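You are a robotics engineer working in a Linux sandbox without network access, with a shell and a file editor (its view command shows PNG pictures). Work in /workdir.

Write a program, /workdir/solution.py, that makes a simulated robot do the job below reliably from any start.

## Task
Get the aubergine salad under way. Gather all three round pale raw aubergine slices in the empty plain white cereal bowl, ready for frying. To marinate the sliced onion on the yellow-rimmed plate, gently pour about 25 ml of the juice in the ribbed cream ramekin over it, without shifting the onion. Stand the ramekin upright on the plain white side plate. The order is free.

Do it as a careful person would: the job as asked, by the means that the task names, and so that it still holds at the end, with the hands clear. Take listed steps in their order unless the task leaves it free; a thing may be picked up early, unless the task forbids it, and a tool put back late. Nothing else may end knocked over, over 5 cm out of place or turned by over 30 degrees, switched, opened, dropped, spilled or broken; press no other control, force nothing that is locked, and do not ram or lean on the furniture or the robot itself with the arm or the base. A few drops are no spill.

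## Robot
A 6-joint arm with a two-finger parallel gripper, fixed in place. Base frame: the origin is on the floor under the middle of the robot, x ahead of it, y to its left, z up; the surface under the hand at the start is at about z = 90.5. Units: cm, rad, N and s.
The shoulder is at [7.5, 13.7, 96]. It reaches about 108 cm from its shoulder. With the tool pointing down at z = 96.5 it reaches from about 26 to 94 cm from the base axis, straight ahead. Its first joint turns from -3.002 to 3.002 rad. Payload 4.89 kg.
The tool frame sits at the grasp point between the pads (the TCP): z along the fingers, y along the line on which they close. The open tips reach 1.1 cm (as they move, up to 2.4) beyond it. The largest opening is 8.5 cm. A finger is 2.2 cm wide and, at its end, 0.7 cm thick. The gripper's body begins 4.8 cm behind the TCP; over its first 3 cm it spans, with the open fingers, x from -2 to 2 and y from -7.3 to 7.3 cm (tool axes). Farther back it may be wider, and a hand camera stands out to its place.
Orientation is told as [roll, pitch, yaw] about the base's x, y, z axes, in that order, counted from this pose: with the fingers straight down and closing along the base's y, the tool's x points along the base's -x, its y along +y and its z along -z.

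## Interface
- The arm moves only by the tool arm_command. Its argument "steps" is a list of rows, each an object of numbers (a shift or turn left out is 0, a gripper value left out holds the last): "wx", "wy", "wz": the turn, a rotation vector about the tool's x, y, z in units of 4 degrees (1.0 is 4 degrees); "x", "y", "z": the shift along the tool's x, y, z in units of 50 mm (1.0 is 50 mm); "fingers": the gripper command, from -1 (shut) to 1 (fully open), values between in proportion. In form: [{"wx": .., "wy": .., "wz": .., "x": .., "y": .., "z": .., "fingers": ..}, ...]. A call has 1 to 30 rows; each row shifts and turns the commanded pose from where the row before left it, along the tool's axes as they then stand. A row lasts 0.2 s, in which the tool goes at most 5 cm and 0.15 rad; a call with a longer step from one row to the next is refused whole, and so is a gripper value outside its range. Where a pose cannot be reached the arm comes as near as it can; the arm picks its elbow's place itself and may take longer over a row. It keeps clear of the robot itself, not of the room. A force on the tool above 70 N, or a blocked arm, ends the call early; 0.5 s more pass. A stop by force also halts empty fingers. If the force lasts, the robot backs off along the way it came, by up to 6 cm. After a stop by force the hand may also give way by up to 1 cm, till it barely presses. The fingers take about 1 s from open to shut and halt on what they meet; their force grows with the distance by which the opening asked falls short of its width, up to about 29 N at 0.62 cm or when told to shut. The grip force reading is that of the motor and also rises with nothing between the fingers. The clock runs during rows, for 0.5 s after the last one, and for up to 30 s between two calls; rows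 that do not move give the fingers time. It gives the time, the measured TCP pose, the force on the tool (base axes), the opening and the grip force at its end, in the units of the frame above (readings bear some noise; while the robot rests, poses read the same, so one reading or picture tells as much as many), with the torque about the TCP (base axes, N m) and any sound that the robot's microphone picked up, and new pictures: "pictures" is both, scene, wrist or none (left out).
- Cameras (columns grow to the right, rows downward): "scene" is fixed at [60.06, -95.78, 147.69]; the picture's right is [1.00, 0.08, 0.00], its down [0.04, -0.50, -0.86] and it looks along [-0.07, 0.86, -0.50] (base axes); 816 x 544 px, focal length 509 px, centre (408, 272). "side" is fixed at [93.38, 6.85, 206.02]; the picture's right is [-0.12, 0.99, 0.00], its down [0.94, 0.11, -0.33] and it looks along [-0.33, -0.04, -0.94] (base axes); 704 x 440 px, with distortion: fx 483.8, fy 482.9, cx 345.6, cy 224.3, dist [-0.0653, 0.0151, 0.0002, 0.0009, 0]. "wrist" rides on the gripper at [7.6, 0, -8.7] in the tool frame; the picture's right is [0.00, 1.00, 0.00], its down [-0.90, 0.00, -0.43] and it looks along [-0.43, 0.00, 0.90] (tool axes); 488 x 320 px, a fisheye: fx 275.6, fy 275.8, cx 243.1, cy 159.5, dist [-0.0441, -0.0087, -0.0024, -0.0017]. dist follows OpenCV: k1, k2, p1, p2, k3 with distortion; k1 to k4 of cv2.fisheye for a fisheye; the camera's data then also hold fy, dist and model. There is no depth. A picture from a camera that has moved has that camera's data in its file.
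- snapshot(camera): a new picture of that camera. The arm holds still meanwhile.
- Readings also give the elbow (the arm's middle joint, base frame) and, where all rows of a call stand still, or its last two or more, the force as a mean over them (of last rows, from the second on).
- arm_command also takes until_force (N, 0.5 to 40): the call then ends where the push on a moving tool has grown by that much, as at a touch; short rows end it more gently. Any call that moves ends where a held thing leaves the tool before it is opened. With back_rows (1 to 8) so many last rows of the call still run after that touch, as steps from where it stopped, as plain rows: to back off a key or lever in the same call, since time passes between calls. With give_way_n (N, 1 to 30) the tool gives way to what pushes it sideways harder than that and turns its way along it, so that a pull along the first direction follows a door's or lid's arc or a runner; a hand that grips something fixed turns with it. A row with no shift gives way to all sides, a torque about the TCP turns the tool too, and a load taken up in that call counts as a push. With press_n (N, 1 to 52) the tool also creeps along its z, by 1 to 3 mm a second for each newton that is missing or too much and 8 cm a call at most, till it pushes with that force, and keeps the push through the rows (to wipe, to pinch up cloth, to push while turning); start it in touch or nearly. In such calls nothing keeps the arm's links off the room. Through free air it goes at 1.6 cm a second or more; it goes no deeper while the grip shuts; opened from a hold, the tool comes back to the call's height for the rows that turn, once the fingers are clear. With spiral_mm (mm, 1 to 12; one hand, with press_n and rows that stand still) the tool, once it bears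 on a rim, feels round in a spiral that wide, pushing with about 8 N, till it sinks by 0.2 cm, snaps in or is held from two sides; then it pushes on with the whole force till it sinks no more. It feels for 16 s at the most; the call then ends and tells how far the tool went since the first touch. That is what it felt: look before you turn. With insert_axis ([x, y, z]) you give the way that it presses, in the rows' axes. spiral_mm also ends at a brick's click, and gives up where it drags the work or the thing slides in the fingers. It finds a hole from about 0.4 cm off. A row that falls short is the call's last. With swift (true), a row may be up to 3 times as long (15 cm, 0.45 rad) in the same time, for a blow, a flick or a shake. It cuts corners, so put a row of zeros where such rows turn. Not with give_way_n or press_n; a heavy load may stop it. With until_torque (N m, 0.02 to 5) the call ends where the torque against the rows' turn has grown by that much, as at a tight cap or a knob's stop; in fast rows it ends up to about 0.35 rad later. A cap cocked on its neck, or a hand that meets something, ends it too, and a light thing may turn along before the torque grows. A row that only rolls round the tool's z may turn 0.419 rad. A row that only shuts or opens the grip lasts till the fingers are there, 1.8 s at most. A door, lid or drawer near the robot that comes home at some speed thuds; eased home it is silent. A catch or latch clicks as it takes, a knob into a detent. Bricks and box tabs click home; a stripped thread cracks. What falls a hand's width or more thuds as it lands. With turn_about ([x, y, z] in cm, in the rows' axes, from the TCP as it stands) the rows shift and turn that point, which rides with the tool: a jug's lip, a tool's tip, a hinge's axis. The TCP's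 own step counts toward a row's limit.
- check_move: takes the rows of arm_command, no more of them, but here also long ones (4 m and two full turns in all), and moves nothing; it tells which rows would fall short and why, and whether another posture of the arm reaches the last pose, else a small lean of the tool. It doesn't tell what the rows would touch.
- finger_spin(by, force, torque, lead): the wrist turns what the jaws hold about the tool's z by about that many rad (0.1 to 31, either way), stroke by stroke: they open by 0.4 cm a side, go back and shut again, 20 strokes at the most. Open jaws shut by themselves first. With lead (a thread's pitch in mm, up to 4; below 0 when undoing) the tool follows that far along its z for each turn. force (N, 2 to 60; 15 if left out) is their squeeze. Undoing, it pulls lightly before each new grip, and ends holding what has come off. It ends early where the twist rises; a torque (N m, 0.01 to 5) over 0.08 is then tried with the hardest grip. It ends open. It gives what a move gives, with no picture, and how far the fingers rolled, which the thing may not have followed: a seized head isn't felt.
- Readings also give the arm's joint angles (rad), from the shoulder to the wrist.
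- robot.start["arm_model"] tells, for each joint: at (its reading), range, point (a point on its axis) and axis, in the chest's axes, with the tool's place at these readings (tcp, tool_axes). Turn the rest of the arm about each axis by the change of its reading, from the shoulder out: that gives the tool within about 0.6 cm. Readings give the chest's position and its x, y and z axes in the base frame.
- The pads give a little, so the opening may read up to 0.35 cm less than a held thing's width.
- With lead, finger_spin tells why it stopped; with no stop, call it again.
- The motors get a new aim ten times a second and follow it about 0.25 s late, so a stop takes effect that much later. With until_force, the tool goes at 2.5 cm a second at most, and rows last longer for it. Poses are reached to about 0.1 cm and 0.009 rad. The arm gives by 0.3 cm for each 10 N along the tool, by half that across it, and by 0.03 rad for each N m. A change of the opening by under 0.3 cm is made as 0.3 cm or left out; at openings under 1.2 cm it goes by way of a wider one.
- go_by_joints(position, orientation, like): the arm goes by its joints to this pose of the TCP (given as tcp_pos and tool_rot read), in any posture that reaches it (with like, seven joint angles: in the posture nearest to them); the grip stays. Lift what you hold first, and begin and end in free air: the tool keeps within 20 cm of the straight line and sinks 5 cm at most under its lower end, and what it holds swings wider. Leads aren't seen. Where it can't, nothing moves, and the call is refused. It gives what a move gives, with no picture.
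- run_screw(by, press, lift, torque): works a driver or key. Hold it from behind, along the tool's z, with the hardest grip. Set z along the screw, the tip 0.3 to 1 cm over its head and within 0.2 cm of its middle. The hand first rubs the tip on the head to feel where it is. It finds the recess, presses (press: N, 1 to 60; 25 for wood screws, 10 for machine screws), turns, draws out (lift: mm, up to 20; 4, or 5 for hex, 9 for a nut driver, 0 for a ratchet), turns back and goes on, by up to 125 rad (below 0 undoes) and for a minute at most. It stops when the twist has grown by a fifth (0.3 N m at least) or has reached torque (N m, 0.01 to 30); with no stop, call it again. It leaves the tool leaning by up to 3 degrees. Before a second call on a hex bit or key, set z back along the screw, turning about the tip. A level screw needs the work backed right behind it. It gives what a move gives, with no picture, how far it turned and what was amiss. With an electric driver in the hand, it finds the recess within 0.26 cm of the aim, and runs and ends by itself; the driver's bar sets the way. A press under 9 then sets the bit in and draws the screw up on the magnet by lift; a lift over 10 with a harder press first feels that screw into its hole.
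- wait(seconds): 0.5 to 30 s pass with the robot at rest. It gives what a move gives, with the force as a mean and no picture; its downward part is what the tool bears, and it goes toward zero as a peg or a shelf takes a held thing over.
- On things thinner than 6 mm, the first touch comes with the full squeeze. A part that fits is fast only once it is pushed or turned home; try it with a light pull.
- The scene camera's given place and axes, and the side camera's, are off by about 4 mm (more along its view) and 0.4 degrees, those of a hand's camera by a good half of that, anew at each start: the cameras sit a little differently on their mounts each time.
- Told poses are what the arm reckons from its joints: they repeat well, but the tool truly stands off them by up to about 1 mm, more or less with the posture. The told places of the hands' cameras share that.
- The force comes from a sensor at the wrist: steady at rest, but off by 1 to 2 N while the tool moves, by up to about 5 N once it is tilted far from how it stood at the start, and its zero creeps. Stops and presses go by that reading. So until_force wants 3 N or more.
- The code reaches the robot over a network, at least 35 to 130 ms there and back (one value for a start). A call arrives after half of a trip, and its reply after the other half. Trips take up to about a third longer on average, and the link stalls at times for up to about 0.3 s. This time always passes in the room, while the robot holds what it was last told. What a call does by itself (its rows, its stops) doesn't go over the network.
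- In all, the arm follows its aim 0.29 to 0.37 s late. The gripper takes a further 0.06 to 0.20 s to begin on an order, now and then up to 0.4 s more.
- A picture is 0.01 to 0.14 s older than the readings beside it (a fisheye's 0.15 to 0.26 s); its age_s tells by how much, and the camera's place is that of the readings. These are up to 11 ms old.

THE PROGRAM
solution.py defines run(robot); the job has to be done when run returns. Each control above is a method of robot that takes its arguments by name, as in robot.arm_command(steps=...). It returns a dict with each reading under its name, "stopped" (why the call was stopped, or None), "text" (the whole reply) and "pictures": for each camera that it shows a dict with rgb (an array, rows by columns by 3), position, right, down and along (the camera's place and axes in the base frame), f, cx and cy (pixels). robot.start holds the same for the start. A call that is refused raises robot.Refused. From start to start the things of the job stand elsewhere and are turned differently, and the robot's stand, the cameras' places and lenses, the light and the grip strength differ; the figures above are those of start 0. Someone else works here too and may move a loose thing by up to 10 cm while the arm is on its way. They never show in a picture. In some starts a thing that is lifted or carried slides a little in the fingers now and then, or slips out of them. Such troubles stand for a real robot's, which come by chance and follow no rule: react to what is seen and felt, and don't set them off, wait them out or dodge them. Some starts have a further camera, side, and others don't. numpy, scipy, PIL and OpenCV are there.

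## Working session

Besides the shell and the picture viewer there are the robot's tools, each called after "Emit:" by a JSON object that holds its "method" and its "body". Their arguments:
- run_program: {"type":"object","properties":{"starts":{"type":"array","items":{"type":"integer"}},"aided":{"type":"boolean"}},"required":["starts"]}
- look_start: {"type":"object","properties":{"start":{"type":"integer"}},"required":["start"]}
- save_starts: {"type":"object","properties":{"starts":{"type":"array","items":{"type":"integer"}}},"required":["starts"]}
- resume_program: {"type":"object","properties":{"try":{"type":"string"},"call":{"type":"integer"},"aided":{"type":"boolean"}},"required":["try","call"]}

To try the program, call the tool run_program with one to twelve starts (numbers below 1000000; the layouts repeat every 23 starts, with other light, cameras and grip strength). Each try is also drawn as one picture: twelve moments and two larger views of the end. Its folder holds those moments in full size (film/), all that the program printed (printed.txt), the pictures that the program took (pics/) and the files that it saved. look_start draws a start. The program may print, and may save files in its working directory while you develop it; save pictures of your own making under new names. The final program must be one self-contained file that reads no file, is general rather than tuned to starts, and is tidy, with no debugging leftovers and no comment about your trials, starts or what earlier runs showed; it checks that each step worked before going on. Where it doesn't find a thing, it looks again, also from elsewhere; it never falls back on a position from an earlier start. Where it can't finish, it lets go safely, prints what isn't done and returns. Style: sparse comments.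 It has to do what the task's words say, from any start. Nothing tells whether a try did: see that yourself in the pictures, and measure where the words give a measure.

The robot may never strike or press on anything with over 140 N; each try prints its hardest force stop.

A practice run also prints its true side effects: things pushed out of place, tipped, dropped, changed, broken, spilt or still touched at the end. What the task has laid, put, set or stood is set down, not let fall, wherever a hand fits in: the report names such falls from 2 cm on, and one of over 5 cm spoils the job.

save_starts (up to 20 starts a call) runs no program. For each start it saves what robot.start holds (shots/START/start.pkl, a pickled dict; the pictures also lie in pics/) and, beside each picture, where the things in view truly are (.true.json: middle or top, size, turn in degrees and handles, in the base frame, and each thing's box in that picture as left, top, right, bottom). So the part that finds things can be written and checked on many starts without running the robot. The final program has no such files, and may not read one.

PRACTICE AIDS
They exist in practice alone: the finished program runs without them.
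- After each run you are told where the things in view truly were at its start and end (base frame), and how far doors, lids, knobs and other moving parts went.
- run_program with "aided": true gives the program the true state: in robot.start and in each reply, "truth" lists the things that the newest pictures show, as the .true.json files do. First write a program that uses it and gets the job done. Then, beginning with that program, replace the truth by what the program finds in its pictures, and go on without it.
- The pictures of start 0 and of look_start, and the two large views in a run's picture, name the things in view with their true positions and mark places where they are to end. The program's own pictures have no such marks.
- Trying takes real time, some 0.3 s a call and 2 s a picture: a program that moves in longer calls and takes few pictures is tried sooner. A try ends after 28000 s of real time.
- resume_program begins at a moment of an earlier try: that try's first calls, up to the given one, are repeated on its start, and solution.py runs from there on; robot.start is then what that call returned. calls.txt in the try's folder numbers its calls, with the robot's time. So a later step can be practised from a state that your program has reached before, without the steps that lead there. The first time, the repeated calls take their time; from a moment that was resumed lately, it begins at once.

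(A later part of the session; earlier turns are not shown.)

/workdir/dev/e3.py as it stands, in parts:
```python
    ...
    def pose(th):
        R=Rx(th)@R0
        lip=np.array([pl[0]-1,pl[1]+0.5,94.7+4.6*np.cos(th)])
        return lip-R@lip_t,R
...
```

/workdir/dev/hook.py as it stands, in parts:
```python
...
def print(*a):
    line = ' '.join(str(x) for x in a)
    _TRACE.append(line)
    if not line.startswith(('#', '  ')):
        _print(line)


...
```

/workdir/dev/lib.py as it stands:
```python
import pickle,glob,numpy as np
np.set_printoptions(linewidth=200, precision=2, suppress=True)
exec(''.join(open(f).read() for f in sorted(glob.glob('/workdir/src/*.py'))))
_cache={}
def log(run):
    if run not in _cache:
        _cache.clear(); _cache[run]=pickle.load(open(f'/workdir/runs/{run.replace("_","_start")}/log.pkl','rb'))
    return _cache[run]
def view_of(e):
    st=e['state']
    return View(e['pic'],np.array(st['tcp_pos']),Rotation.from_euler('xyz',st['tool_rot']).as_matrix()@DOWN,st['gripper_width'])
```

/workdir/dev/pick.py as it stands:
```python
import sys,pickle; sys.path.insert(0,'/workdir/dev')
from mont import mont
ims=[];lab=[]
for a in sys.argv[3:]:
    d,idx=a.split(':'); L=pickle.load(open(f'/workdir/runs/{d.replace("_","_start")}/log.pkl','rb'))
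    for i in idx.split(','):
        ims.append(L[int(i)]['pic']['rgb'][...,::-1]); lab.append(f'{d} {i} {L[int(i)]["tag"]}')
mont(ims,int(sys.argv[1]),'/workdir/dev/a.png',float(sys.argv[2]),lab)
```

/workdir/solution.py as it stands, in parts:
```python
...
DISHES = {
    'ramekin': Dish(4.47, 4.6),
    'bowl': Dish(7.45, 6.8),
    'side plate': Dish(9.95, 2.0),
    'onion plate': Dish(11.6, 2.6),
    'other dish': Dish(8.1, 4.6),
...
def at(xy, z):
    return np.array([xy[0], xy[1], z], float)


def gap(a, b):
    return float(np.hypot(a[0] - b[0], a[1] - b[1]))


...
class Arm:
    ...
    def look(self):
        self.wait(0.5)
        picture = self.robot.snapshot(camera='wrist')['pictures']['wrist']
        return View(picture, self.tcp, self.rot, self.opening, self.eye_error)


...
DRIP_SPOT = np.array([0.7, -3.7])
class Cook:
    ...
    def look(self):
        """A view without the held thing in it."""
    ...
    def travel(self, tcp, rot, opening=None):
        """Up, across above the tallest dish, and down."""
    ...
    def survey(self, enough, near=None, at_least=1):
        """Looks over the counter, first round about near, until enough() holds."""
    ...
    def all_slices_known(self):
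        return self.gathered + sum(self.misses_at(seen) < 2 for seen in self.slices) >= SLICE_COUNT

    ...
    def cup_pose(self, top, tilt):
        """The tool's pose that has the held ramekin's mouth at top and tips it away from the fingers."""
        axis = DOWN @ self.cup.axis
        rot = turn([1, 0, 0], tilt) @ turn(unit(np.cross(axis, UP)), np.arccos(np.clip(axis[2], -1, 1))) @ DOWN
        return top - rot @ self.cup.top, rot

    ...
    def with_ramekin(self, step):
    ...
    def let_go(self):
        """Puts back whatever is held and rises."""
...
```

Emit:
{"method": "run_program", "body": {"starts": [52,53,54,55,56,57,58,59,60,61,62,63]}}

```text
start 52: the program ran to its end; ended at 322 s after 195 calls; force stops 0; side effects: none; picture: runs/024_start52/film.png
truly, at the start (base frame, cm): raw aubergine slice middle [60.1, 22.4, 90.8], turned 72.0 degrees; cereal bowl middle [52.6, 43.8, 93.9], turned 160.0 degrees; raw aubergine slice middle [67.4, 23.3, 90.8], turned -2.0 degrees; raw aubergine slice middle [45.5, 23.0, 90.8], turned -70.0 degrees; ramekin middle [58.5, 0.2, 92.8], turned 2.0 degrees; yellow-rimmed plate middle [82.8, -2.2, 91.8], turned -90.0 degrees; side plate middle [55.7, -20.6, 91.5], turned -88.0 degrees; fried aubergine strip middle [79.4, 19.8, 93.2], turned -106.0 degrees; fried aubergine slice middle [79.8, 21.5, 93.3], turned -52.0 degrees; fried aubergine strip middle [80.4, 20.4, 93.3], turned -119.0 degrees
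truly, at the end (base frame, cm): raw aubergine slice middle [52.7, 43.8, 91.6], turned 73.0 degrees; cereal bowl middle [52.6, 43.8, 93.9], turned 160.0 degrees; raw aubergine slice middle [52.7, 43.8, 92.7], turned -4.0 degrees; raw aubergine slice middle [52.6, 43.7, 92.1], turned -71.0 degrees; ramekin middle [55.7, -20.6, 93.4], turned 4.0 degrees; yellow-rimmed plate middle [82.8, -2.2, 91.8], turned -90.0 degrees; side plate middle [55.7, -20.6, 91.5], turned -88.0 degrees
A slice: it is not between the fingers; looking again.
3 slices laid in the bowl, 22.2 ml of juice poured.

start 53: the program ran to its end; ended at 360 s after 195 calls; force stops 0; side effects: none; picture: runs/024_start53/film.png
truly, at the start (base frame, cm): raw aubergine slice middle [60.6, 24.3, 90.8], turned -64.0 degrees; cereal bowl middle [58.3, 46.6, 93.9], turned 172.0 degrees; raw aubergine slice middle [45.0, 25.1, 90.8], turned -100.0 degrees; raw aubergine slice middle [48.3, 33.5, 90.8], turned -95.0 degrees; ramekin middle [52.0, 9.2, 92.8], turned -151.0 degrees; yellow-rimmed plate middle [77.8, 7.8, 91.8], turned -90.0 degrees; side plate middle [51.5, -35.3, 91.5], turned 165.0 degrees
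truly, at the end (base frame, cm): raw aubergine slice middle [58.4, 46.5, 91.6], turned -65.0 degrees; cereal bowl middle [58.3, 46.6, 93.9], turned 172.0 degrees; raw aubergine slice middle [58.3, 46.6, 92.1], turned -102.0 degrees; raw aubergine slice middle [58.4, 46.7, 92.7], turned -99.0 degrees; ramekin middle [51.4, -35.3, 93.4], turned -150.0 degrees; yellow-rimmed plate middle [77.8, 7.8, 91.8], turned -90.0 degrees; side plate middle [51.5, -35.3, 91.5], turned 165.0 degrees; tongs middle [78.6, -27.6, 92.0], turned -2.0 degrees; teaspoon middle [75.0, -21.5, 91.2], turned 3.0 degrees
truly, parts that move: top drawer slides from 0 (shut) to 475 (open) mm: 0 at the start, 0 to 0 on the way, 0 at the end
A slice: it is not where it was; looking again.
3 slices laid in the bowl, 26.1 ml of juice poured.

start 54: the program ran to its end; ended at 318 s after 185 calls; force stops 0; side effects: none; picture: runs/024_start54/film.png
truly, at the start (base frame, cm): raw aubergine slice middle [49.2, 35.3, 90.8], turned 42.0 degrees; cereal bowl middle [65.9, 43.9, 93.9], turned 47.0 degrees; raw aubergine slice middle [46.1, 0.0, 90.8], turned 142.0 degrees; raw aubergine slice middle [48.3, 11.2, 90.8], turned 17.0 degrees; ramekin middle [59.2, -1.6, 92.8], turned -122.0 degrees; yellow-rimmed plate middle [82.8, 2.8, 91.8], turned -90.0 degrees; side plate middle [56.9, -38.0, 91.5], turned 167.0 degrees
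truly, at the end (base frame, cm): raw aubergine slice middle [66.1, 44.0, 91.6], turned 41.0 degrees; cereal bowl middle [65.9, 43.9, 93.9], turned 47.0 degrees; raw aubergine slice middle [66.0, 43.7, 92.7], turned 141.0 degrees; raw aubergine slice middle [66.2, 43.9, 92.1], turned 15.0 degrees; ramekin middle [56.7, -37.9, 93.4], turned -123.0 degrees; yellow-rimmed plate middle [82.8, 2.8, 91.8], turned -90.0 degrees; side plate middle [56.9, -38.0, 91.5], turned 167.0 degrees
truly, parts that move: top drawer slides from 0 (shut) to 475 (open) mm: 0 at the start, 0 to 0 on the way, 0 at the end
3 slices laid in the bowl, 22.7 ml of juice poured.

start 55: the program ran to its end; ended at 304 s after 173 calls; force stops 0; side effects: none; picture: runs/024_start55/film.png
truly, at the start (base frame, cm): raw aubergine slice middle [40.9, 29.3, 90.8], turned 76.0 degrees; cereal bowl middle [45.2, 45.4, 93.9], turned -8.0 degrees; raw aubergine slice middle [57.3, 18.7, 90.8], turned 101.0 degrees; raw aubergine slice middle [59.7, 39.8, 90.8], turned -63.0 degrees; ramekin middle [45.3, 5.8, 92.8], turned 48.0 degrees; yellow-rimmed plate middle [77.8, 7.8, 91.8], turned -90.0 degrees; side plate middle [50.5, -27.4, 91.5], turned 84.0 degrees; onion sliver middle [72.0, 8.0, 91.7], turned 69.0 degrees; outer onion layer middle [73.1, 8.9, 92.0], turned 100.0 degrees; outer onion layer middle [72.0, 6.7, 91.5], turned -35.0 degrees
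truly, at the end (base frame, cm): raw aubergine slice middle [45.5, 45.4, 92.1], turned 75.0 degrees; cereal bowl middle [45.2, 45.4, 93.9], turned -8.0 degrees; raw aubergine slice middle [45.0, 45.2, 92.7], turned 99.0 degrees; raw aubergine slice middle [45.0, 45.2, 91.6], turned -69.0 degrees; ramekin middle [50.5, -27.3, 93.4], turned 50.0 degrees; yellow-rimmed plate middle [77.8, 7.8, 91.8], turned -90.0 degrees; side plate middle [50.5, -27.4, 91.5], turned 84.0 degrees; tongs middle [78.7, -27.6, 92.0], turned -2.0 degrees; teaspoon middle [75.0, -21.5, 91.2], turned 3.0 degrees
A slice: it is not between the fingers; looking again.
3 slices laid in the bowl, 27.9 ml of juice poured.

start 56: the program ran to its end; ended at 281 s after 161 calls; force stops 0; side effects: none; picture: runs/024_start56/film.png
truly, at the start (base frame, cm): raw aubergine slice middle [54.6, 16.8, 90.8], turned 175.0 degrees; cereal bowl middle [47.1, 44.0, 93.9], turned 132.0 degrees; raw aubergine slice middle [50.2, 8.8, 90.8], turned -133.0 degrees; raw aubergine slice middle [43.8, 18.1, 90.8], turned 121.0 degrees; ramekin middle [47.2, -19.2, 92.8], turned -80.0 degrees; yellow-rimmed plate middle [77.8, -2.2, 91.8], turned -90.0 degrees; side plate middle [50.2, -38.4, 91.5], turned 167.0 degrees
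truly, at the end (base frame, cm): raw aubergine slice middle [46.7, 44.0, 92.7], turned 173.0 degrees; cereal bowl middle [47.1, 44.0, 93.9], turned 132.0 degrees; raw aubergine slice middle [46.9, 43.7, 91.6], turned -134.0 degrees; raw aubergine slice middle [46.9, 44.2, 92.1], turned 118.0 degrees; ramekin middle [50.2, -38.4, 93.4], turned -77.0 degrees; yellow-rimmed plate middle [77.8, -2.2, 91.8], turned -90.0 degrees; side plate middle [50.2, -38.4, 91.5], turned 167.0 degrees; teaspoon middle [75.0, -31.5, 91.2], turned 3.0 degrees; tongs middle [78.7, -37.6, 92.0], turned -2.0 degrees; onion heart middle [72.2, -4.9, 92.0], turned -49.0 degrees; outer onion layer middle [73.6, -7.0, 91.5], turned 126.0 degrees; inner onion layer middle [72.5, -4.8, 92.0], turned -49.0 degrees; middle onion layer middle [72.7, -4.8, 91.9], turned -49.0 degrees; outer onion layer middle [72.9, -4.8, 91.9], turned -49.0 degrees; onion heart middle [75.5, -6.7, 92.0], turned 42.0 degrees
3 slices laid in the bowl, 26.2 ml of juice poured.

start 57: the program ran to its end; ended at 327 s after 183 calls; force stops 0; side effects: none; picture: runs/024_start57/film.png
truly, at the start (base frame, cm): raw aubergine slice middle [60.6, 9.7, 90.8], turned -133.0 degrees; cereal bowl middle [56.4, 40.2, 93.9], turned -92.0 degrees; raw aubergine slice middle [61.4, 22.6, 90.8], turned 11.0 degrees; raw aubergine slice middle [46.3, 25.0, 90.8], turned -85.0 degrees; ramekin middle [43.9, 1.3, 92.8], turned 64.0 degrees; yellow-rimmed plate middle [77.8, 2.8, 91.8], turned -90.0 degrees; side plate middle [46.9, -24.2, 91.5], turned 129.0 degrees; fried aubergine slice middle [74.0, 21.6, 92.3], turned -44.0 degrees; fried aubergine strip middle [74.4, 24.8, 93.2], turned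 -106.0 degrees; fried aubergine slice middle [75.1, 18.9, 92.5], turned -46.0 degrees; fried aubergine slice middle [76.2, 20.5, 93.6], turned 170.0 degrees; fried aubergine slice middle [75.0, 23.7, 93.0], turned 167.0 degrees; fried aubergine strip middle [76.9, 20.8, 93.9], turned 142.0 degrees; fried aubergine strip middle [75.4, 25.4, 93.3], turned -119.0 degrees; fried aubergine slice middle [74.8, 26.5, 93.3], turned -52.0 degrees; fried aubergine strip middle [75.9, 18.9, 92.4], turned -44.0 degrees
truly, at the end (base frame, cm): raw aubergine slice middle [56.3, 40.3, 91.6], turned -135.0 degrees; cereal bowl middle [56.4, 40.2, 93.9], turned -92.0 degrees; raw aubergine slice middle [56.4, 40.4, 92.1], turned 9.0 degrees; raw aubergine slice middle [56.5, 40.1, 92.7], turned -87.0 degrees; ramekin middle [46.7, -24.2, 93.4], turned 52.0 degrees; yellow-rimmed plate middle [77.8, 2.8, 91.8], turned -90.0 degrees; side plate middle [46.9, -24.2, 91.5], turned 129.0 degrees; teaspoon middle [75.0, -26.5, 91.2], turned 3.0 degrees; tongs middle [78.6, -32.6, 92.0], turned -2.0 degrees
3 slices laid in the bowl, 25.7 ml of juice poured.

start 58: the program ran to its end; ended at 390 s after 238 calls; force stops 0; side effects: none; picture: runs/024_start58/film.png
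truly, at the start (base frame, cm): raw aubergine slice middle [60.6, 16.2, 90.8], turned 105.0 degrees; cereal bowl middle [67.1, 38.0, 93.9], turned 54.0 degrees; raw aubergine slice middle [50.4, 24.8, 90.8], turned -86.0 degrees; raw aubergine slice middle [51.4, 0.9, 90.8], turned 158.0 degrees; ramekin middle [69.3, -9.2, 92.8], turned 74.0 degrees; yellow-rimmed plate middle [87.8, -2.2, 91.8], turned -90.0 degrees; side plate middle [61.2, -34.3, 91.5], turned 78.0 degrees; fried aubergine strip middle [84.4, 19.8, 93.2], turned -106.0 degrees
truly, at the end (base frame, cm): raw aubergine slice middle [67.0, 37.8, 92.7], turned 104.0 degrees; cereal bowl middle [67.1, 38.0, 93.9], turned 54.0 degrees; raw aubergine slice middle [67.3, 38.1, 92.1], turned -95.0 degrees; raw aubergine slice middle [67.1, 38.0, 91.6], turned 155.0 degrees; ramekin middle [61.3, -34.3, 93.4], turned 74.0 degrees; yellow-rimmed plate middle [87.8, -2.2, 91.8], turned -90.0 degrees; side plate middle [61.2, -34.3, 91.5], turned 78.0 degrees
truly, parts that move: top drawer slides from 0 (shut) to 475 (open) mm: 0 at the start, 0 to 0 on the way, 0 at the end
A slice: it is not where it was; looking again.
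The ramekin slid in the fingers; taking it anew.
3 slices laid in the bowl, 26.4 ml of juice poured.

start 59: the program ran to its end; ended at 355 s after 221 calls; force stops 0; side effects: none; picture: runs/024_start59/film.png
truly, at the start (base frame, cm): raw aubergine slice middle [50.7, 10.1, 90.8], turned 44.0 degrees; cereal bowl middle [59.4, 45.9, 93.9], turned -38.0 degrees; raw aubergine slice middle [68.6, 26.6, 90.8], turned 51.0 degrees; raw aubergine slice middle [58.5, 18.5, 90.8], turned -179.0 degrees; ramekin middle [50.3, -0.2, 92.8], turned -179.0 degrees; yellow-rimmed plate middle [87.8, 2.8, 91.8], turned -90.0 degrees; side plate middle [59.5, -35.0, 91.5], turned -105.0 degrees
truly, at the end (base frame, cm): raw aubergine slice middle [59.5, 45.9, 91.6], turned 46.0 degrees; cereal bowl middle [59.4, 45.9, 93.9], turned -38.0 degrees; raw aubergine slice middle [59.5, 45.8, 92.7], turned 38.0 degrees; raw aubergine slice middle [59.6, 45.8, 92.1], turned 180.0 degrees; ramekin middle [59.5, -35.1, 93.4], turned -176.0 degrees; yellow-rimmed plate middle [87.8, 2.8, 91.8], turned -90.0 degrees; side plate middle [59.5, -35.0, 91.5], turned -105.0 degrees
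A slice: it is not where it was; looking again.
3 slices laid in the bowl, 22.8 ml of juice poured.

start 60: the program ran to its end; ended at 302 s after 191 calls; force stops 0; side effects: none; picture: runs/024_start60/film.png
truly, at the start (base frame, cm): raw aubergine slice middle [58.6, 24.0, 90.8], turned -177.0 degrees; cereal bowl middle [54.2, 38.3, 93.9], turned 82.0 degrees; raw aubergine slice middle [48.6, 14.4, 90.8], turned -59.0 degrees; raw aubergine slice middle [45.6, 22.2, 90.8], turned 147.0 degrees; ramekin middle [51.3, 3.5, 92.8], turned 115.0 degrees; yellow-rimmed plate middle [82.8, 2.8, 91.8], turned -90.0 degrees; side plate middle [55.5, -33.0, 91.5], turned -165.0 degrees
truly, at the end (base frame, cm): raw aubergine slice middle [54.1, 38.2, 92.1], turned -179.0 degrees; cereal bowl middle [54.2, 38.3, 93.9], turned 82.0 degrees; raw aubergine slice middle [54.2, 38.2, 91.6], turned -60.0 degrees; raw aubergine slice middle [54.2, 38.2, 92.7], turned 146.0 degrees; ramekin middle [55.5, -32.9, 93.4], turned 116.0 degrees; yellow-rimmed plate middle [82.8, 2.8, 91.8], turned -90.0 degrees; side plate middle [55.5, -33.0, 91.5], turned -165.0 degrees
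truly, parts that move: top drawer slides from 0 (shut) to 475 (open) mm: 0 at the start, 0 to 0 on the way, 0 at the end
3 slices laid in the bowl, 23.0 ml of juice poured.

start 61: the program ran to its end; ended at 292 s after 179 calls; force stops 0; side effects: none; picture: runs/024_start61/film.png
truly, at the start (base frame, cm): raw aubergine slice middle [47.5, 31.9, 90.8], turned 135.0 degrees; cereal bowl middle [52.2, 50.7, 93.9], turned -67.0 degrees; raw aubergine slice middle [62.2, 26.3, 90.8], turned 146.0 degrees; raw aubergine slice middle [52.3, 18.8, 90.8], turned 46.0 degrees; ramekin middle [63.2, -7.4, 92.8], turned 93.0 degrees; yellow-rimmed plate middle [82.8, -2.2, 91.8], turned -90.0 degrees; side plate middle [52.9, -28.4, 91.5], turned 155.0 degrees
truly, at the end (base frame, cm): raw aubergine slice middle [52.5, 50.8, 92.1], turned 133.0 degrees; cereal bowl middle [52.2, 50.7, 93.9], turned -67.0 degrees; raw aubergine slice middle [52.5, 50.9, 92.7], turned 142.0 degrees; raw aubergine slice middle [52.1, 51.0, 91.6], turned 44.0 degrees; ramekin middle [52.8, -28.3, 93.4], turned 93.0 degrees; yellow-rimmed plate middle [82.8, -2.2, 91.8], turned -90.0 degrees; side plate middle [52.9, -28.4, 91.5], turned 155.0 degrees
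truly, parts that move: top drawer slides from 0 (shut) to 475 (open) mm: 0 at the start, 0 to 0 on the way, 0 at the end
3 slices laid in the bowl, 23.6 ml of juice poured.

start 62: the program ran to its end; ended at 327 s after 195 calls; force stops 0; side effects: none; picture: runs/024_start62/film.png
truly, at the start (base frame, cm): raw aubergine slice middle [43.9, 17.3, 90.8], turned 135.0 degrees; cereal bowl middle [44.7, 45.0, 93.9], turned 9.0 degrees; raw aubergine slice middle [42.7, 7.1, 90.8], turned -145.0 degrees; raw aubergine slice middle [51.6, 30.8, 90.8], turned 55.0 degrees; ramekin middle [56.9, 13.3, 92.8], turned -121.0 degrees; yellow-rimmed plate middle [77.8, 7.8, 91.8], turned -90.0 degrees; side plate middle [45.3, -11.1, 91.5], turned 175.0 degrees
truly, at the end (base frame, cm): raw aubergine slice middle [44.4, 45.0, 92.7], turned 133.0 degrees; cereal bowl middle [44.7, 45.0, 93.9], turned 9.0 degrees; raw aubergine slice middle [44.9, 44.8, 91.6], turned -147.0 degrees; raw aubergine slice middle [44.9, 44.9, 92.1], turned 56.0 degrees; ramekin middle [45.2, -11.0, 93.4], turned -120.0 degrees; yellow-rimmed plate middle [77.8, 7.8, 91.8], turned -90.0 degrees; side plate middle [45.3, -11.1, 91.5], turned 175.0 degrees; tongs middle [78.6, -27.6, 92.0], turned -2.0 degrees; teaspoon middle [75.0, -21.5, 91.2], turned 3.0 degrees
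truly, parts that move: top drawer slides from 0 (shut) to 475 (open) mm: 0 at the start, 0 to 0 on the way, 0 at the end
3 slices laid in the bowl, 22.9 ml of juice poured.

start 63: the program ran to its end; ended at 270 s after 162 calls; force stops 0; side effects: none; picture: runs/024_start63/film.png
truly, at the start (base frame, cm): raw aubergine slice middle [70.8, 27.3, 90.8], turned -83.0 degrees; cereal bowl middle [62.4, 53.5, 93.9], turned -65.0 degrees; raw aubergine slice middle [49.6, 11.1, 90.8], turned 18.0 degrees; raw aubergine slice middle [52.8, -1.5, 90.8], turned 112.0 degrees; ramekin middle [68.5, 9.0, 92.8], turned -129.0 degrees; yellow-rimmed plate middle [87.8, 2.8, 91.8], turned -90.0 degrees; side plate middle [58.8, -38.8, 91.5], turned 154.0 degrees
truly, at the end (base frame, cm): raw aubergine slice middle [62.5, 53.5, 91.6], turned -84.0 degrees; cereal bowl middle [62.4, 53.5, 93.9], turned -65.0 degrees; raw aubergine slice middle [62.5, 53.6, 92.1], turned 16.0 degrees; raw aubergine slice middle [62.6, 53.4, 92.7], turned 110.0 degrees; ramekin middle [58.7, -38.8, 93.4], turned -129.0 degrees; yellow-rimmed plate middle [87.8, 2.8, 91.8], turned -90.0 degrees; side plate middle [58.8, -38.8, 91.5], turned 154.0 degrees
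truly, parts that move: top drawer slides from 0 (shut) to 475 (open) mm: 0 at the start, 0 to 0 on the way, 0 at the end; second drawer slides from 0 (shut) to 475 (open) mm: 0 at the start, 0 to 0 on the way, 0 at the end
3 slices laid in the bowl, 23.8 ml of juice poured.
```

View /workdir/runs/024_start55/film.png

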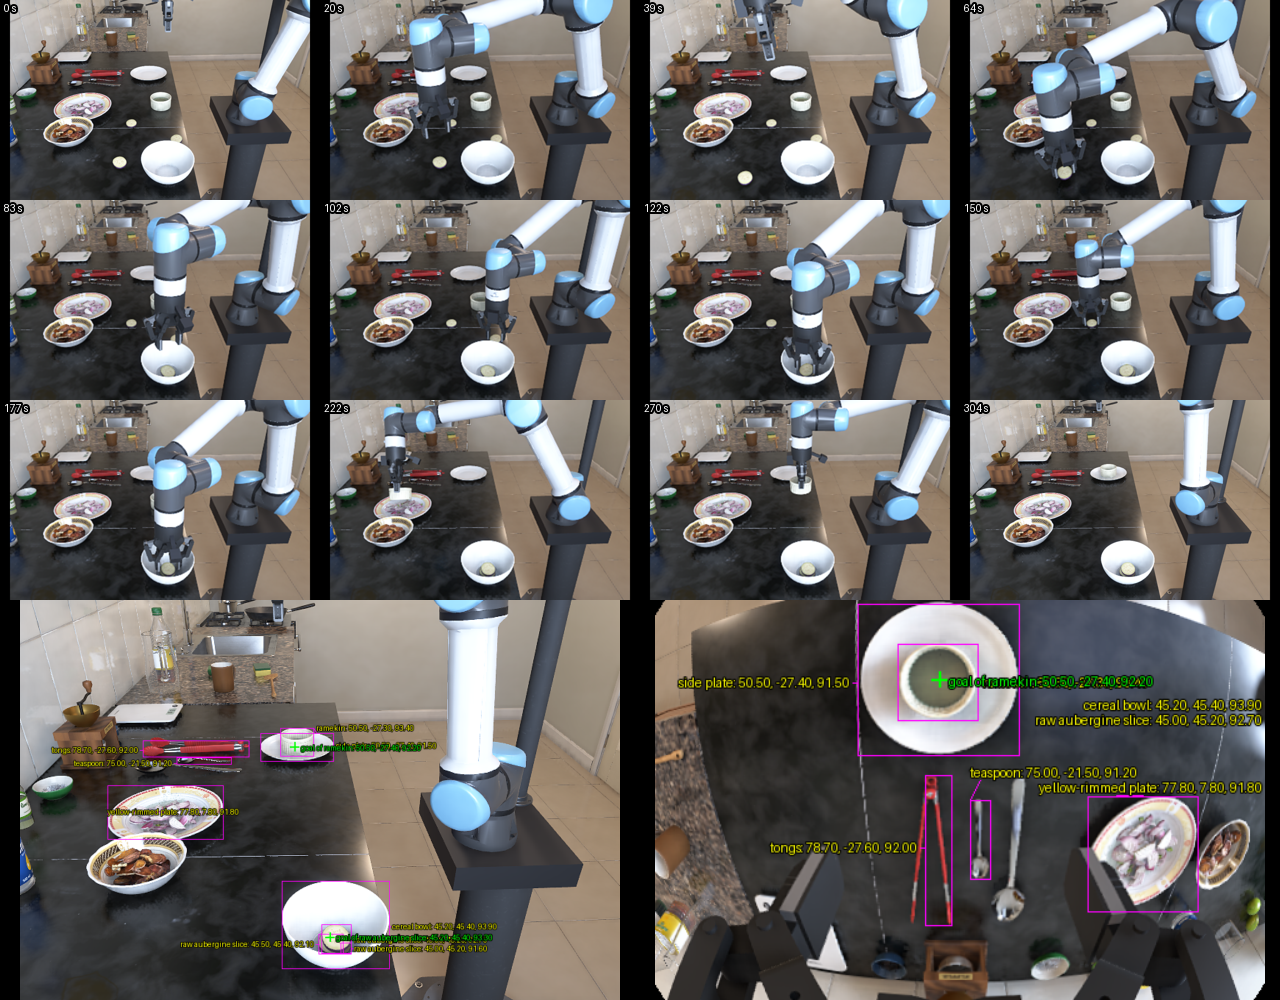

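```bash
cd /workdir && for s in 52 53 55 58 59; do echo == $s; grep -n -B9 -A2 "A slice" runs/024_start$s/trace.txt | cut -c1-230; done; for s in 52 53 54 55 56 57 58 59 60 61 62 63; do echo == $s; grep -E "poured|measure " runs/024_start$s/trace.txt | grep -v '^#' | cut -c1-200; done
```

```text
== 52
33-#49 t72.8 lay_slice n8 p[52.78, 43.96, 103.59] r[-0.002, 0.003, 0.951] F[-0.7, 0.2, -0.1] w5.09 g0.1  
34-#51 pic 8 lay_slice>look>look
35-  spot bowl [52.81 43.98] (array([52.81, 43.99]), np.float64(0.6383729825922354))
36-  laid [52.83 43.97 91.86] [52.81 43.99] 0.21986571 0.06969972
37-#52 t79.5 take_slice>travel n24 p[45.62, 22.95, 103.58] r[0.003, 0.003, -1.249] F[-0.2, 1.5, 0.3] w5.7 g0.0  
38-#54 pic 9 take_slice>look>look
39-#55 t81.9 take_slice n2 p[45.36, 22.94, 101.11] r[0.002, 0.003, -1.229] F[-0.3, 0.4, 0.7] w5.7 g0.0  
40-#56 t85.6 take_slice n15 p[45.34, 22.92, 93.87] r[-0.002, -0.005, -1.229] F[-0.5, 0.1, 0.5] w5.7 g0.1  
41-#58 pic 10 take_slice>look>look
42:A slice: it is not between the fingers; looking again.
43-#59 t88.4 back_off n3 p[45.34, 22.92, 93.88] r[-0.002, -0.005, -1.229] F[-0.5, 0.0, 0.6] w6.27 g0.1  
44-#60 t90.7 back_off n8 p[45.33, 22.93, 103.62] r[-0.005, -0.003, -1.229] F[-0.4, -0.1, -0.2] w6.27 g0.1  
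== 53
29-#35 pic 6 lay_slice>look>look
30-  spot bowl [58.24 46.76] (array([58.25, 46.75]), np.float64(0.641201585512664))
31-  laid [58.2  46.76 91.77] [58.25 46.75] 0.20261583 0.075041525
32-#36 t65.2 take_slice>travel n29 p[48.16, 33.53, 103.7] r[0.003, 0.0, 1.455] F[0.1, 0.1, 0.2] w5.64 g0.0  
33-#38 pic 7 take_slice>look>look
34-  spot bowl [58.25 46.75] None
35-#39 t67.8 take_slice n2 p[48.28, 33.36, 101.04] r[0.005, 0.002, 1.471] F[0.1, -0.3, 0.7] w5.64 g0.1  
36-#40 t71.5 take_slice n15 p[48.4, 33.34, 93.9] r[0.0, 0.0, 1.471] F[0.2, -0.3, 0.7] w5.64 g0.1  
37-#42 pic 8 take_slice>look>look
38:A slice: it is not where it was; looking again.
39-#43 t74.4 back_off n3 p[48.4, 33.34, 93.91] r[-0.002, 0.0, 1.471] F[0.1, -0.2, 0.8] w6.17 g0.1  
40-#44 t76.8 back_off n8 p[48.39, 33.33, 103.59] r[-0.002, -0.002, 1.471] F[0.3, -0.3, -0.2] w6.17 g0.0  
== 55
7-#7 t13.5 survey>travel n10 p[54.14, 40.02, 127.14] r[0.002, 0.155, -0.005] F[-0.1, -0.1, -0.4] w8.53 g0.1  
8-#9 pic 2 survey>look>look
9-  survey {'ramekin': array([45.16,  5.64]), 'side plate': array([ 50.38, -27.61]), 'other dish': array([77.86, 27.45]), 'onion plate': array([77.75,  7.55]), 'bowl': array([45.1 , 45.27])} [array([59.5 , 39.61]), array([40.76, 2
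10-#10 t19.5 take_slice>travel n13 p[59.54, 39.65, 103.63] r[0.002, 0.0, -1.131] F[0.3, 0.2, 0.0] w5.64 g0.1  
11-#12 pic 3 take_slice>look>look
12-  spot bowl [45.1  45.27] (array([45.14, 45.5 ]), np.float64(0.27439498519401867))
13-#13 t22.1 take_slice n2 p[59.47, 39.9, 101.03] r[0.002, 0.0, -1.129] F[0.1, 0.6, 0.5] w5.64 g0.1  
14-#14 t25.9 take_slice n15 p[59.5, 39.93, 93.87] r[0.0, 0.0, -1.121] F[-0.2, 0.6, 0.3] w5.64 g0.0  
15-#16 pic 4 take_slice>look>look
16:A slice: it is not between the fingers; looking again.
17-#17 t28.8 back_off n3 p[59.49, 39.92, 93.87] r[0.0, 0.0, -1.121] F[-0.1, 0.4, 0.2] w6.11 g0.0  
18-#18 t31.2 back_off n8 p[59.47, 39.91, 103.56] r[0.0, 0.0, -1.121] F[0.5, 0.4, -0.5] w6.11 g0.0  
== 58
27-#33 t54.3 lay_slice n8 p[66.92, 38.08, 103.68] r[0.004, 0.002, -0.4] F[0.4, 0.1, 0.0] w4.96 g0.2  
28-#35 pic 6 lay_slice>look>look
29-  spot bowl [66.97 38.05] (array([66.97, 38.08]), np.float64(0.6421743062353561))
30-  laid [66.9  38.04 91.8 ] [66.97 38.08] 0.26625654 0.105802834
31-#36 t58.9 take_slice>travel n13 p[50.33, 24.9, 103.58] r[0.002, 0.002, -1.548] F[-0.2, -0.2, 0.6] w5.68 g0.2  
32-#38 pic 7 take_slice>look>look
33-#39 t61.2 take_slice n2 p[50.37, 25.1, 101.14] r[-0.005, -0.005, -1.555] F[-0.1, 0.5, 0.9] w5.68 g0.0  
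34-#40 t64.9 take_slice n15 p[50.37, 25.14, 93.91] r[0.0, 0.0, -1.547] F[0.0, 0.0, 0.8] w5.64 g0.1  
35-#42 pic 8 take_slice>look>look
36:A slice: it is not where it was; looking again.
37-#43 t67.6 back_off n3 p[50.36, 25.14, 93.93] r[0.0, 0.0, -1.547] F[0.2, -0.2, 0.7] w6.15 g0.0  
38-#44 t69.8 back_off n8 p[50.36, 25.13, 103.61] r[0.0, 0.0, -1.547] F[0.1, 0.7, 0.7] w6.15 g0.0  
== 59
28-#33 t56.2 lay_slice n8 p[59.5, 45.98, 103.68] r[0.012, 0.009, 0.861] F[-0.2, -0.3, 0.1] w5.08 g0.0  
29-#35 pic 6 lay_slice>look>look
30-  spot bowl [59.51 45.98] (array([59.53, 45.98]), np.float64(0.6341991783861184))
31-  laid [59.52 45.95 91.84] [59.53 45.98] 0.15643628 0.021301847
32-#36 t59.5 take_slice>travel n7 p[68.49, 26.49, 103.71] r[-0.002, 0.003, 0.843] F[0.1, 0.4, -0.3] w5.68 g0.0  
33-#38 pic 7 take_slice>look>look
34-#39 t61.9 take_slice n2 p[68.75, 26.63, 101.08] r[-0.002, 0.003, 0.824] F[-0.3, 0.3, 0.2] w5.68 g0.1  
35-#40 t65.6 take_slice n15 p[68.72, 26.64, 93.88] r[0.0, -0.003, 0.817] F[-0.5, 0.4, 0.4] w5.68 g0.0  
36-#42 pic 8 take_slice>look>look
37:A slice: it is not where it was; looking again.
38-#43 t68.3 back_off n3 p[68.72, 26.64, 93.9] r[0.0, -0.003, 0.817] F[-0.8, 0.2, 0.7] w6.16 g0.1  
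39-#44 t70.6 back_off n8 p[68.71, 26.63, 103.61] r[0.0, -0.003, 0.817] F[-0.5, -0.3, -0.3] w6.16 g0.0  
== 52
  measure [-0.3  -4.15  0.33] [-0.28 -2.36] 2.573 [1.   1.   1.   0.97] 61.710886250340465
  measure [-0.31 -4.16  0.35] [-0.35 -2.46] 3.004 [1.   1.   1.   0.88] 39.55244313763875
  poured 22.15844311270172 tilt 43.26633400620949 error 0.028287926601465244
3 slices laid in the bowl, 22.2 ml of juice poured.
== 53
  measure [-0.07 -4.13  0.34] [-0.58 -2.36] 2.594 [1.   1.   1.   0.92] 60.62745741693587
  measure [-0.06 -4.13  0.37] [-0.59 -2.86] 2.987 [0.97 1.   1.   0.67] 40.41046723326854
  poured 20.216990183667328 tilt 44.06897647083671 error 1.23526234284256
  measure [-0.09 -4.15  0.36] [-0.65 -2.85] 3.104 [1.  1.  1.  0.7] 34.514614864781045
  poured 26.112842552154824 tilt 46.46196943275823 error 0.6855929461050996
3 slices laid in the bowl, 26.1 ml of juice poured.
== 54
  measure [-0.37 -4.24  0.66] [-0.04 -3.31] 2.414 [1. 1. 1. 1.] 70.00978740759906
  measure [-0.33 -4.24  0.7 ] [-0.07 -3.64] 2.83 [1.   1.   1.   0.85] 48.4538912264154
  poured 21.555896181183662 tilt 39.63253453467839 error 0.255391729879544
  measure [-0.43 -4.21  0.86] [ 2.37 -3.23] 2.853 [1.   1.   1.   0.93] 47.27347861294531
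  poured 22.736308794653752 tilt 41.45631679300026 error 1.6063444056381462
3 slices laid in the bowl, 22.7 ml of juice poured.
== 55
  measure [-0.03 -4.4   0.67] [-0.18 -2.68] 2.316 [0.95 1.   1.   0.92] 75.14035848290888
  measure [-0.03 -4.42  1.  ] [-0.56 -4.12] 2.853 [0.97 0.95 1.   0.87] 47.28604181700194
  poured 27.854316665906943 tilt 37.685759392099996 error -2.1591231611488824
3 slices laid in the bowl, 27.9 ml of juice poured.
== 56
  measure [ 0.14 -4.17  0.95] [-0.24 -1.89] 2.092 [0.93 1.   1.   0.89] 86.98741101827825
  measure [ 0.04 -4.22  1.08] [-0.37 -3.42] 2.591 [1.   0.71 1.   0.93] 60.76190415615175
  poured 26.2255068621265 tilt 33.79970973528551 error -1.210431422579144
3 slices laid in the bowl, 26.2 ml of juice poured.
== 57
  measure [ 0.14 -4.03  0.55] [-0.44 -3.16] 2.457 [1.   1.   1.   0.84] 67.72388235882232
  measure [ 0.11 -3.99  0.56] [-0.51 -2.96] 2.867 [1.   1.   1.   0.84] 46.538957842807704
  poured 21.18492451601462 tilt 40.63381533697857 error 0.4840632787820033
  measure [ 0.12 -3.99  0.7 ] [ 0.8 -3.1] 2.955 [1.   0.95 1.   0.84] 42.060774547572365
  poured 25.663107811249958 tilt 42.55500726171248 error 0.47818242395308114
3 slices laid in the bowl, 25.7 ml of juice poured.
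== 58
  measure [ 0.16 -4.16  0.72] [-0.26 -4.45] 2.386 [1.   1.   1.   0.82] 71.48550711134848
  measure [ 0.12 -4.15  1.04] [-0.94 -4.55] 2.746 [0.97 1.   1.   0.98] 52.74324830730477
  poured 18.742258804043715 tilt 38.7151040691185 error 0.9696067530721173
  measure [ 0.08 -4.15  1.41] [-1.16 -4.53] 2.896 [1. 1. 1. 1.] 45.050342725525766
  poured 26.435164385822716 tilt 41.328495351772325 error 0.5575973965709581
  measure [ 0.16 -4.13  0.16] [-0.21 -4.25] 2.931 [1.   1.   1.   0.86] 43.290571334119356
3 slices laid in the bowl, 26.4 ml of juice poured.
== 59
  measure [-0.19 -4.13  0.55] [-0.65 -2.97] 2.555 [0.97 1.   1.   0.92] 62.637545442529564
  measure [-0.17 -4.15  0.6 ] [-0.79 -3.02] 2.998 [0.97 1.   1.   0.95] 39.86451881727847
  poured 22.77302662525109 tilt 43.19239332883071 error 0.10228796294565518
3 slices laid in the bowl, 22.8 ml of juice poured.
== 60
  measure [-0.12 -4.2   0.83] [-0.29 -4.17] 2.223 [0.97 0.84 1.   0.85] 80.05382454568584
  measure [-0.09 -4.18  0.83] [-0.35 -4.43] 2.663 [1.   1.   1.   0.89] 57.04319916524213
  poured 23.010625380443713 tilt 36.259105029785594 error 0.026860665947401153
3 slices laid in the bowl, 23.0 ml of juice poured.
== 61
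  measure [-0.03 -3.84  0.66] [-0.15 -3.37] 2.42 [0.95 0.85 1.   0.9 ] 69.69176195661565
  measure [-0.06 -3.81  0.71] [-0.57 -3.72] 2.875 [0.95 0.95 1.   0.95] 46.129245893042075
  poured 23.562516063573575 tilt 39.98865526999365 error -0.3302146164629694
3 slices laid in the bowl, 23.6 ml of juice poured.
== 62
  measure [-0.05 -4.4   0.57] [-0.31 -4.27] 2.526 [0.97 0.95 1.   0.78] 64.16951663927067
  measure [-0.04 -4.44  0.61] [-0.34 -4.3 ] 2.906 [0.95 1.   1.   0.65] 44.533166462685045
  poured 19.636350176585623 tilt 41.97319121820454 error 0.9820941704795504
  measure [-0.05 -4.42  0.6 ] [-0.21 -4.34] 2.97 [0.97 1.   1.   0.54] 41.27963242716262
  poured 22.88988421210805 tilt 44.579403157833674 error 2.1476573637987246
3 slices laid in the bowl, 22.9 ml of juice poured.
== 63
  measure [-0.05 -3.99  0.67] [-0.57 -2.05] 2.281 [1.   1.   1.   0.95] 76.96975156239574
  measure [-0.06 -4.01  0.7 ] [-0.7  -2.53] 2.737 [0.97 1.   1.   0.98] 53.19630959332068
  poured 23.773441969075066 tilt 37.34800865667016 error -0.2325651730892216
3 slices laid in the bowl, 23.8 ml of juice poured.
```

```bash
cd /workdir && cat dev/heaps.py; echo ----; cat dev/x2.py; echo ----; cat dev/v.py; echo; echo ----; cat dev/t6.py; python3 dev/pick.py 4 0.7 024_52:9,10 024_53:7,8 024_58:7,8 024_59:7,8
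```

```text
from data import *
ns=load_src('ab')
x,y=np.meshgrid(np.arange(-8,8,0.055),np.arange(-10.5,7.5,0.055),indexing='ij')
rows=[]
for d,L in logs(sys.argv[1]+'_*').items():
    plate=[t['centre'] for l in L for t in l['truth'] if t['name']=='yellow-rimmed plate'][0]
    P=np.stack([x+plate[0],y+plate[1],0*x+92.1],-1)
    def plan(l):
        v=mkview(ns,l); return cv2.remap(l['pic']['rgb'][...,::-1].copy(),np.float32(v.project(P)),None,cv2.INTER_CUBIC)
    E=[l for l in L if l['cam']=='wrist' and l['state']['tcp_pos'][2]>104.5 and abs(l['state']['tool_rot'][0])<0.15 and l['tag']!='hover']
    a,b=plan(E[0]),plan(E[-1])
    def c(a):
        a=cv2.GaussianBlur(a.astype(np.float32),(0,0),2); return a/a.mean((0,1))*128
    s,_=cv2.phaseCorrelate(c(a)[...,1].copy(),c(b)[...,1].copy())
    b=cv2.warpAffine(b,np.float32([[1,0,-s[0]],[0,1,-s[1]]]),b.shape[1::-1],borderMode=cv2.BORDER_REPLICATE)
    name=open(d+'/printed.txt').read().strip().split('\n')[-1].split()[0]
    rows.append((name,d.split('start')[1],b,np.clip(128+2*(c(b)-c(a)),0,255).astype(np.uint8),a))
rows.sort(key=lambda r:r[0])
ims=[];lab=[]
for n,s,b,df,a in rows: ims+=[b,df]; lab+=[f'{n} {s}','']
mont(ims,6,'/workdir/dev/a.png',0.95,lab)
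cv2.imwrite('/workdir/dev/b.png',cv2.resize(rows[0][4],None,fx=3,fy=3,interpolation=cv2.INTER_CUBIC))
----


def _run(robot):
    global DRIP_SPOT
    cook = Cook(robot)
    arm = cook.arm
    for t in robot.start['truth']:
        kind = {'ramekin': 'ramekin', 'yellow-rimmed plate': 'onion plate', 'cereal bowl': 'bowl', 'side plate': 'side plate'}.get(t['name'])
        if kind:
            cook.dishes[kind] = np.array(t['centre'][:2])
    layout = int(np.argmin([gap(cook.dishes['ramekin'], xy) for xy in LAYOUTS]))
    DRIP_SPOT = np.array(VARIANTS[layout % len(VARIANTS)])
    name = f'{DRIP_SPOT[0]},{DRIP_SPOT[1]}'

    def job():
        cook.measure_juice()
        eye = cook.cup_pose(at(cook.dishes['onion plate'] + [-2, -18], 106), 0.0)
        cook.travel(*eye)
        cook.spot(cook.look(), 'onion plate')
        cook.pour_portion()
        cook.travel(*eye)
        cook.look()
        print(name, [l.split()[1][:4] + '/' + l.split()[5][:4] for l in _TRACE if l.startswith('  poured')])
    cook.with_ramekin(job)
----
VARIANTS = [(x, y) for y in (-3.8, -3.0) for x in (0.0, 0.6, 1.2)]

----
from lib import *
from mont import mont
import sys
run=sys.argv[1]; plate=np.array([float(sys.argv[2]),float(sys.argv[3])])
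x,y=np.meshgrid(np.arange(-9,9,0.04),np.arange(-10.5,8.5,0.04),indexing='ij')
P=np.stack([x+plate[0],y+plate[1],0*x+92.0],-1)
ims=[];lab=[]
for i in sys.argv[4].split(','):
    e=log(run)[int(i)]; v=view_of(e)
    ims.append(cv2.remap(e['pic']['rgb'][...,::-1].copy(),np.float32(v.project(P)),None,cv2.INTER_CUBIC)); lab.append(f"{i} {e['tag']}")
mont(ims,3,'/workdir/dev/a.png',1.0,lab)
```

View /workdir/dev/a.png

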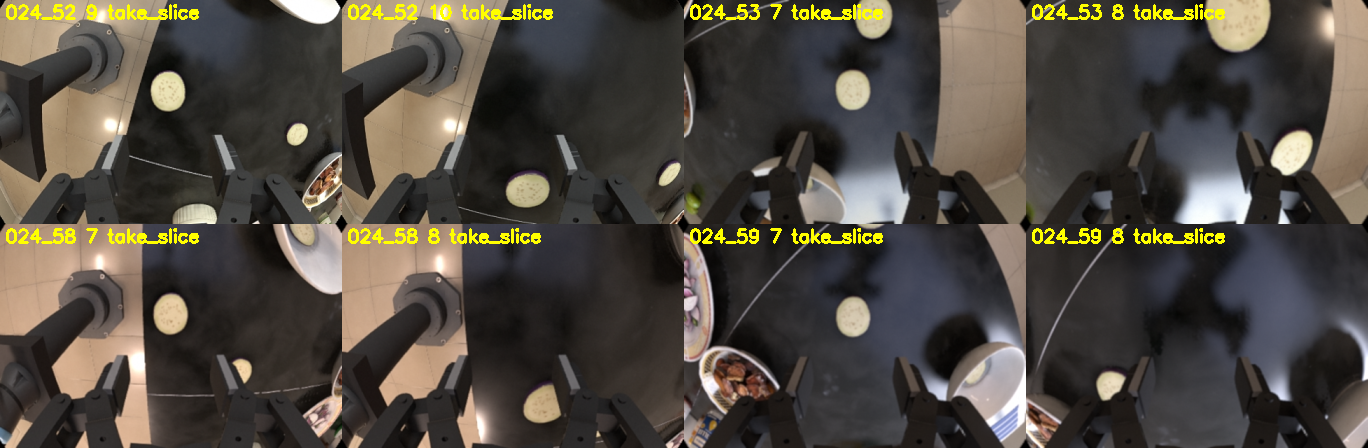

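```bash
cd /workdir && ls runs | sed 's/_start.*//' | uniq -c | tr '\n' ' '; echo; ls dev; for d in runs/016_*; do echo $d; cat $d/printed.txt | tail -4; done; ls runs/016_start2; ls -t dev/x*.py | head; for f in dev/x3.py dev/x4.py; do echo "## $f"; cat $f; done
```

```text
      1 003       1 004       1 005      12 006       6 007      12 008       1 009       1 010       1 011      12 012      12 013      12 014       1 015       7 016      12 017      12 018      12 019       6 020       6 021       6 022      12 023      12 024 
a.png
a12.png
b.png
base.py
bowlfeat.npy
cam.py
cands.pkl
data.py
e1.py
e2.py
e3.py
e4.py
gripstat.py
heapdiff.py
heaps.py
hook.py
layouts.py
lib.py
mont.py
o6.txt
o7.txt
onion.py
pick.py
prof.py
scene0.png
showlog.py
side0.png
side1.png
src_008
summ.py
t1.py
t10.py
t11.py
t12.py
t13.py
t14.py
t15.py
t16.py
t2.py
t3.py
t4.py
t5.py
t6.py
t7.py
t8.py
t9.py
v.py
wrist0.png
wrist1.png
x1.py
x2.py
x3.py
x4.py
x5.py
x6.py
x7.py
runs/016_start1
spot 0.06801404461999756
spot 0.03329819549873978
onion [77.64  2.86] had 63.9 poured 22.3
runs/016_start14
spot 0.07676875070406002
spot 0.023528332595947266
onion [82.91  2.94] had 64.2 poured 24.8
runs/016_start2
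had 60.4 poured 20.2
runs/016_start23
spot 0.02332777763424496
spot 0.07482763836101385
onion [82.93  2.65] had 75.7 poured 25.7
runs/016_start3
had 66.1 poured 25.2
runs/016_start4
had 67.5 poured 27.1
runs/016_start5
had 64.7 poured 22.9
calls.txt
film
film.png
log.pkl
pics
printed.txt
solution.py
trace.txt
dev/x7.py
dev/x6.py
dev/x5.py
dev/x4.py
dev/x2.py
dev/x3.py
dev/x1.py
## dev/x3.py


def _run(robot):
    cook = Cook(robot)
    arm = cook.arm
    for t in robot.start['truth']:
        kind = {'ramekin': 'ramekin', 'yellow-rimmed plate': 'onion plate', 'cereal bowl': 'bowl', 'side plate': 'side plate'}.get(t['name'])
        if kind:
            cook.dishes[kind] = np.array(t['centre'][:2])
    layout = int(np.argmin([gap(cook.dishes['ramekin'], xy) for xy in LAYOUTS]))

    def on_counter():
        left = cook.measure_juice()
        plate = cook.home[:2] - DRIP_SPOT + [0, -3.0]
        cook.travel(*cook.pour_pose(plate, 0.0))
        begin, end = brim_tilt(left), brim_tilt(left - 25)
        cook.tip(plate, begin - 0.09, 2.0)
        cook.tip(plate, begin - 0.04, 0.4)
        cook.tip(plate, end, 0.15)
        arm.wait(2)
        cook.tip(plate, 0.0, 2.5)
        print('had', round(left, 1), 'poured', round(left - cook.measure_juice(), 1))

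    def on_onion():
        left = cook.measure_juice()
        cook.hover('onion plate', lambda xy: cook.pour_pose(xy, 0.0))
        plate = cook.dishes['onion plate']
        begin, end = brim_tilt(left), brim_tilt(left - 25)
        cook.tip(plate, begin - 0.09, 2.0)
        print('spot', cook.spot(cook.look(), 'onion plate'))
        cook.tip(plate, begin - 0.04, 0.4)
        for t in np.linspace(begin - 0.04, end, 7)[1:]:
            cook.tip(plate, t, 0.1)
            robot.snapshot(camera='scene')
        print('spot', cook.spot(cook.look(), 'onion plate'))
        cook.tip(plate, 0.0, 2.5)
        print('onion', plate, 'had', round(left, 1), 'poured', round(left - cook.measure_juice(), 1))
    cook.with_ramekin(on_onion if layout in (1, 14, 0) else on_counter)
## dev/x4.py


def _run(robot):
    cook = Cook(robot)
    arm = cook.arm
    slices = []
    for t in robot.start['truth']:
        kind = {'ramekin': 'ramekin', 'yellow-rimmed plate': 'onion plate', 'cereal bowl': 'bowl', 'side plate': 'side plate'}.get(t['name'])
        if kind:
            cook.dishes[kind] = np.array(t['centre'][:2])
        if t['name'] == 'raw aubergine slice':
            slices.append(Slice(np.array(t['centre'][:2]), np.radians(t['yaw']), SLICE_AXES))

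    def f(w):
        return 2 * w / OPEN - 1

    def cmd(rows):
        r = robot.arm_command(steps=rows)
        arm.note(r)
        return r

    still = [{'x': 0.0}, {'x': 0.0}]
    for k, target in enumerate(slices):
        try:
            for _ in range(3):
                rot, width = cook.slice_grip(target)
                cook.travel(at(target.xy, OVER_DISHES + 5), rot, width + 1.5)
                target = cook.refind(cook.look(), target, 12)
            rot, width = cook.slice_grip(target)
            arm.lower(at(target.xy, COUNTER + tip_reach(width + 1.5) + 1.4), rot)
            target = cook.refind(cook.look(), target, 3)
            arm.move(at(target.xy, arm.tcp[2]), rot, 0.5)
            arm.lower(at(target.xy, COUNTER + tip_reach(width) + 0.1), rot, 0.15, 4)
        except Retry as why:
            print(why)
            cook.back_off()
            continue
        print('slice', k, round(width, 2))
        for name, plan in PLANS[k % len(PLANS)]:
            out = []
            for n in range(5):
                for rows in plan:
                    r = cmd([{'fingers': f(w)} for w in rows] + still)
                out.append(f"{r['gripper_width']}/{r['finger_force']}{'!' if r['stopped'] else ''}")
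                cmd([{'fingers': f(5.63)}])
            size = [t['size'] for t in robot.snapshot(camera='wrist')['truth'] if t['name'] == 'raw aubergine slice' and gap(t['centre'], arm.tcp) < 2]
            print('-', name, ' '.join(out), size)
        cook.back_off()


PLANS = [[('long4.0', [[4.0]]), ('long3.9', [[3.9]]), ('long3.8', [[3.8]]), ('short', [[4.3], [3.9]])],
         [('short4.0', [[4.35], [4.0]]), ('mid3.9', [[4.8], [3.9]]), ('short', [[4.3], [3.9]])],
         [('ramp3.9', [[5.2, 4.9, 4.55, 4.25, 3.9]]), ('long3.9', [[3.9]]), ('long3.7', [[3.7]])]]
```

```bash
cd /workdir && cat > dev/x8.py <<'EOF'


def _run(robot):
    cook = Cook(robot)
    arm = cook.arm
    needed = {'ramekin', 'bowl', 'side plate', 'onion plate'}
    cook.survey(lambda: needed <= set(cook.dishes) and cook.all_slices_known(), at_least=3)
    things = [(xy, DISHES[k].radius) for k, xy in cook.dishes.items()] + [(s.xy, 2.6) for s in cook.slices]
    cand = [np.array([x, y], float) for x in range(50, 66) for y in range(-30, 35)]
    free = max(cand, key=lambda c: min(gap(c, xy) - r for xy, r in things))
    plate = free - DRIP_SPOT + [0, 1.5]
    print('pour spot', free, round(min(gap(free, xy) - r for xy, r in things), 1))
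    hover, spot = cook.hover, cook.spot

    def hover2(kind, pose, opening=None):
        if kind != 'onion plate':
            return hover(kind, pose, opening)
        cook.dishes[kind] = plate
        cook.travel(*pose(plate))

    cook.hover = hover2
    cook.spot = lambda view, kind: 0.0 if kind == 'onion plate' else spot(view, kind)
    cook.with_ramekin(cook.pour_portion)
    cook.travel(*cook.cup_pose(at(free + [0, -8], 108), 0.0))
    cook.look()
    print('poured', round(cook.poured_ml, 1), [l.split()[1][:4] for l in _TRACE if l.startswith('  poured')])
    cook.let_go()
EOF
cat src/*.py dev/hook.py dev/x8.py > solution.py
```

```text
(no output)
```

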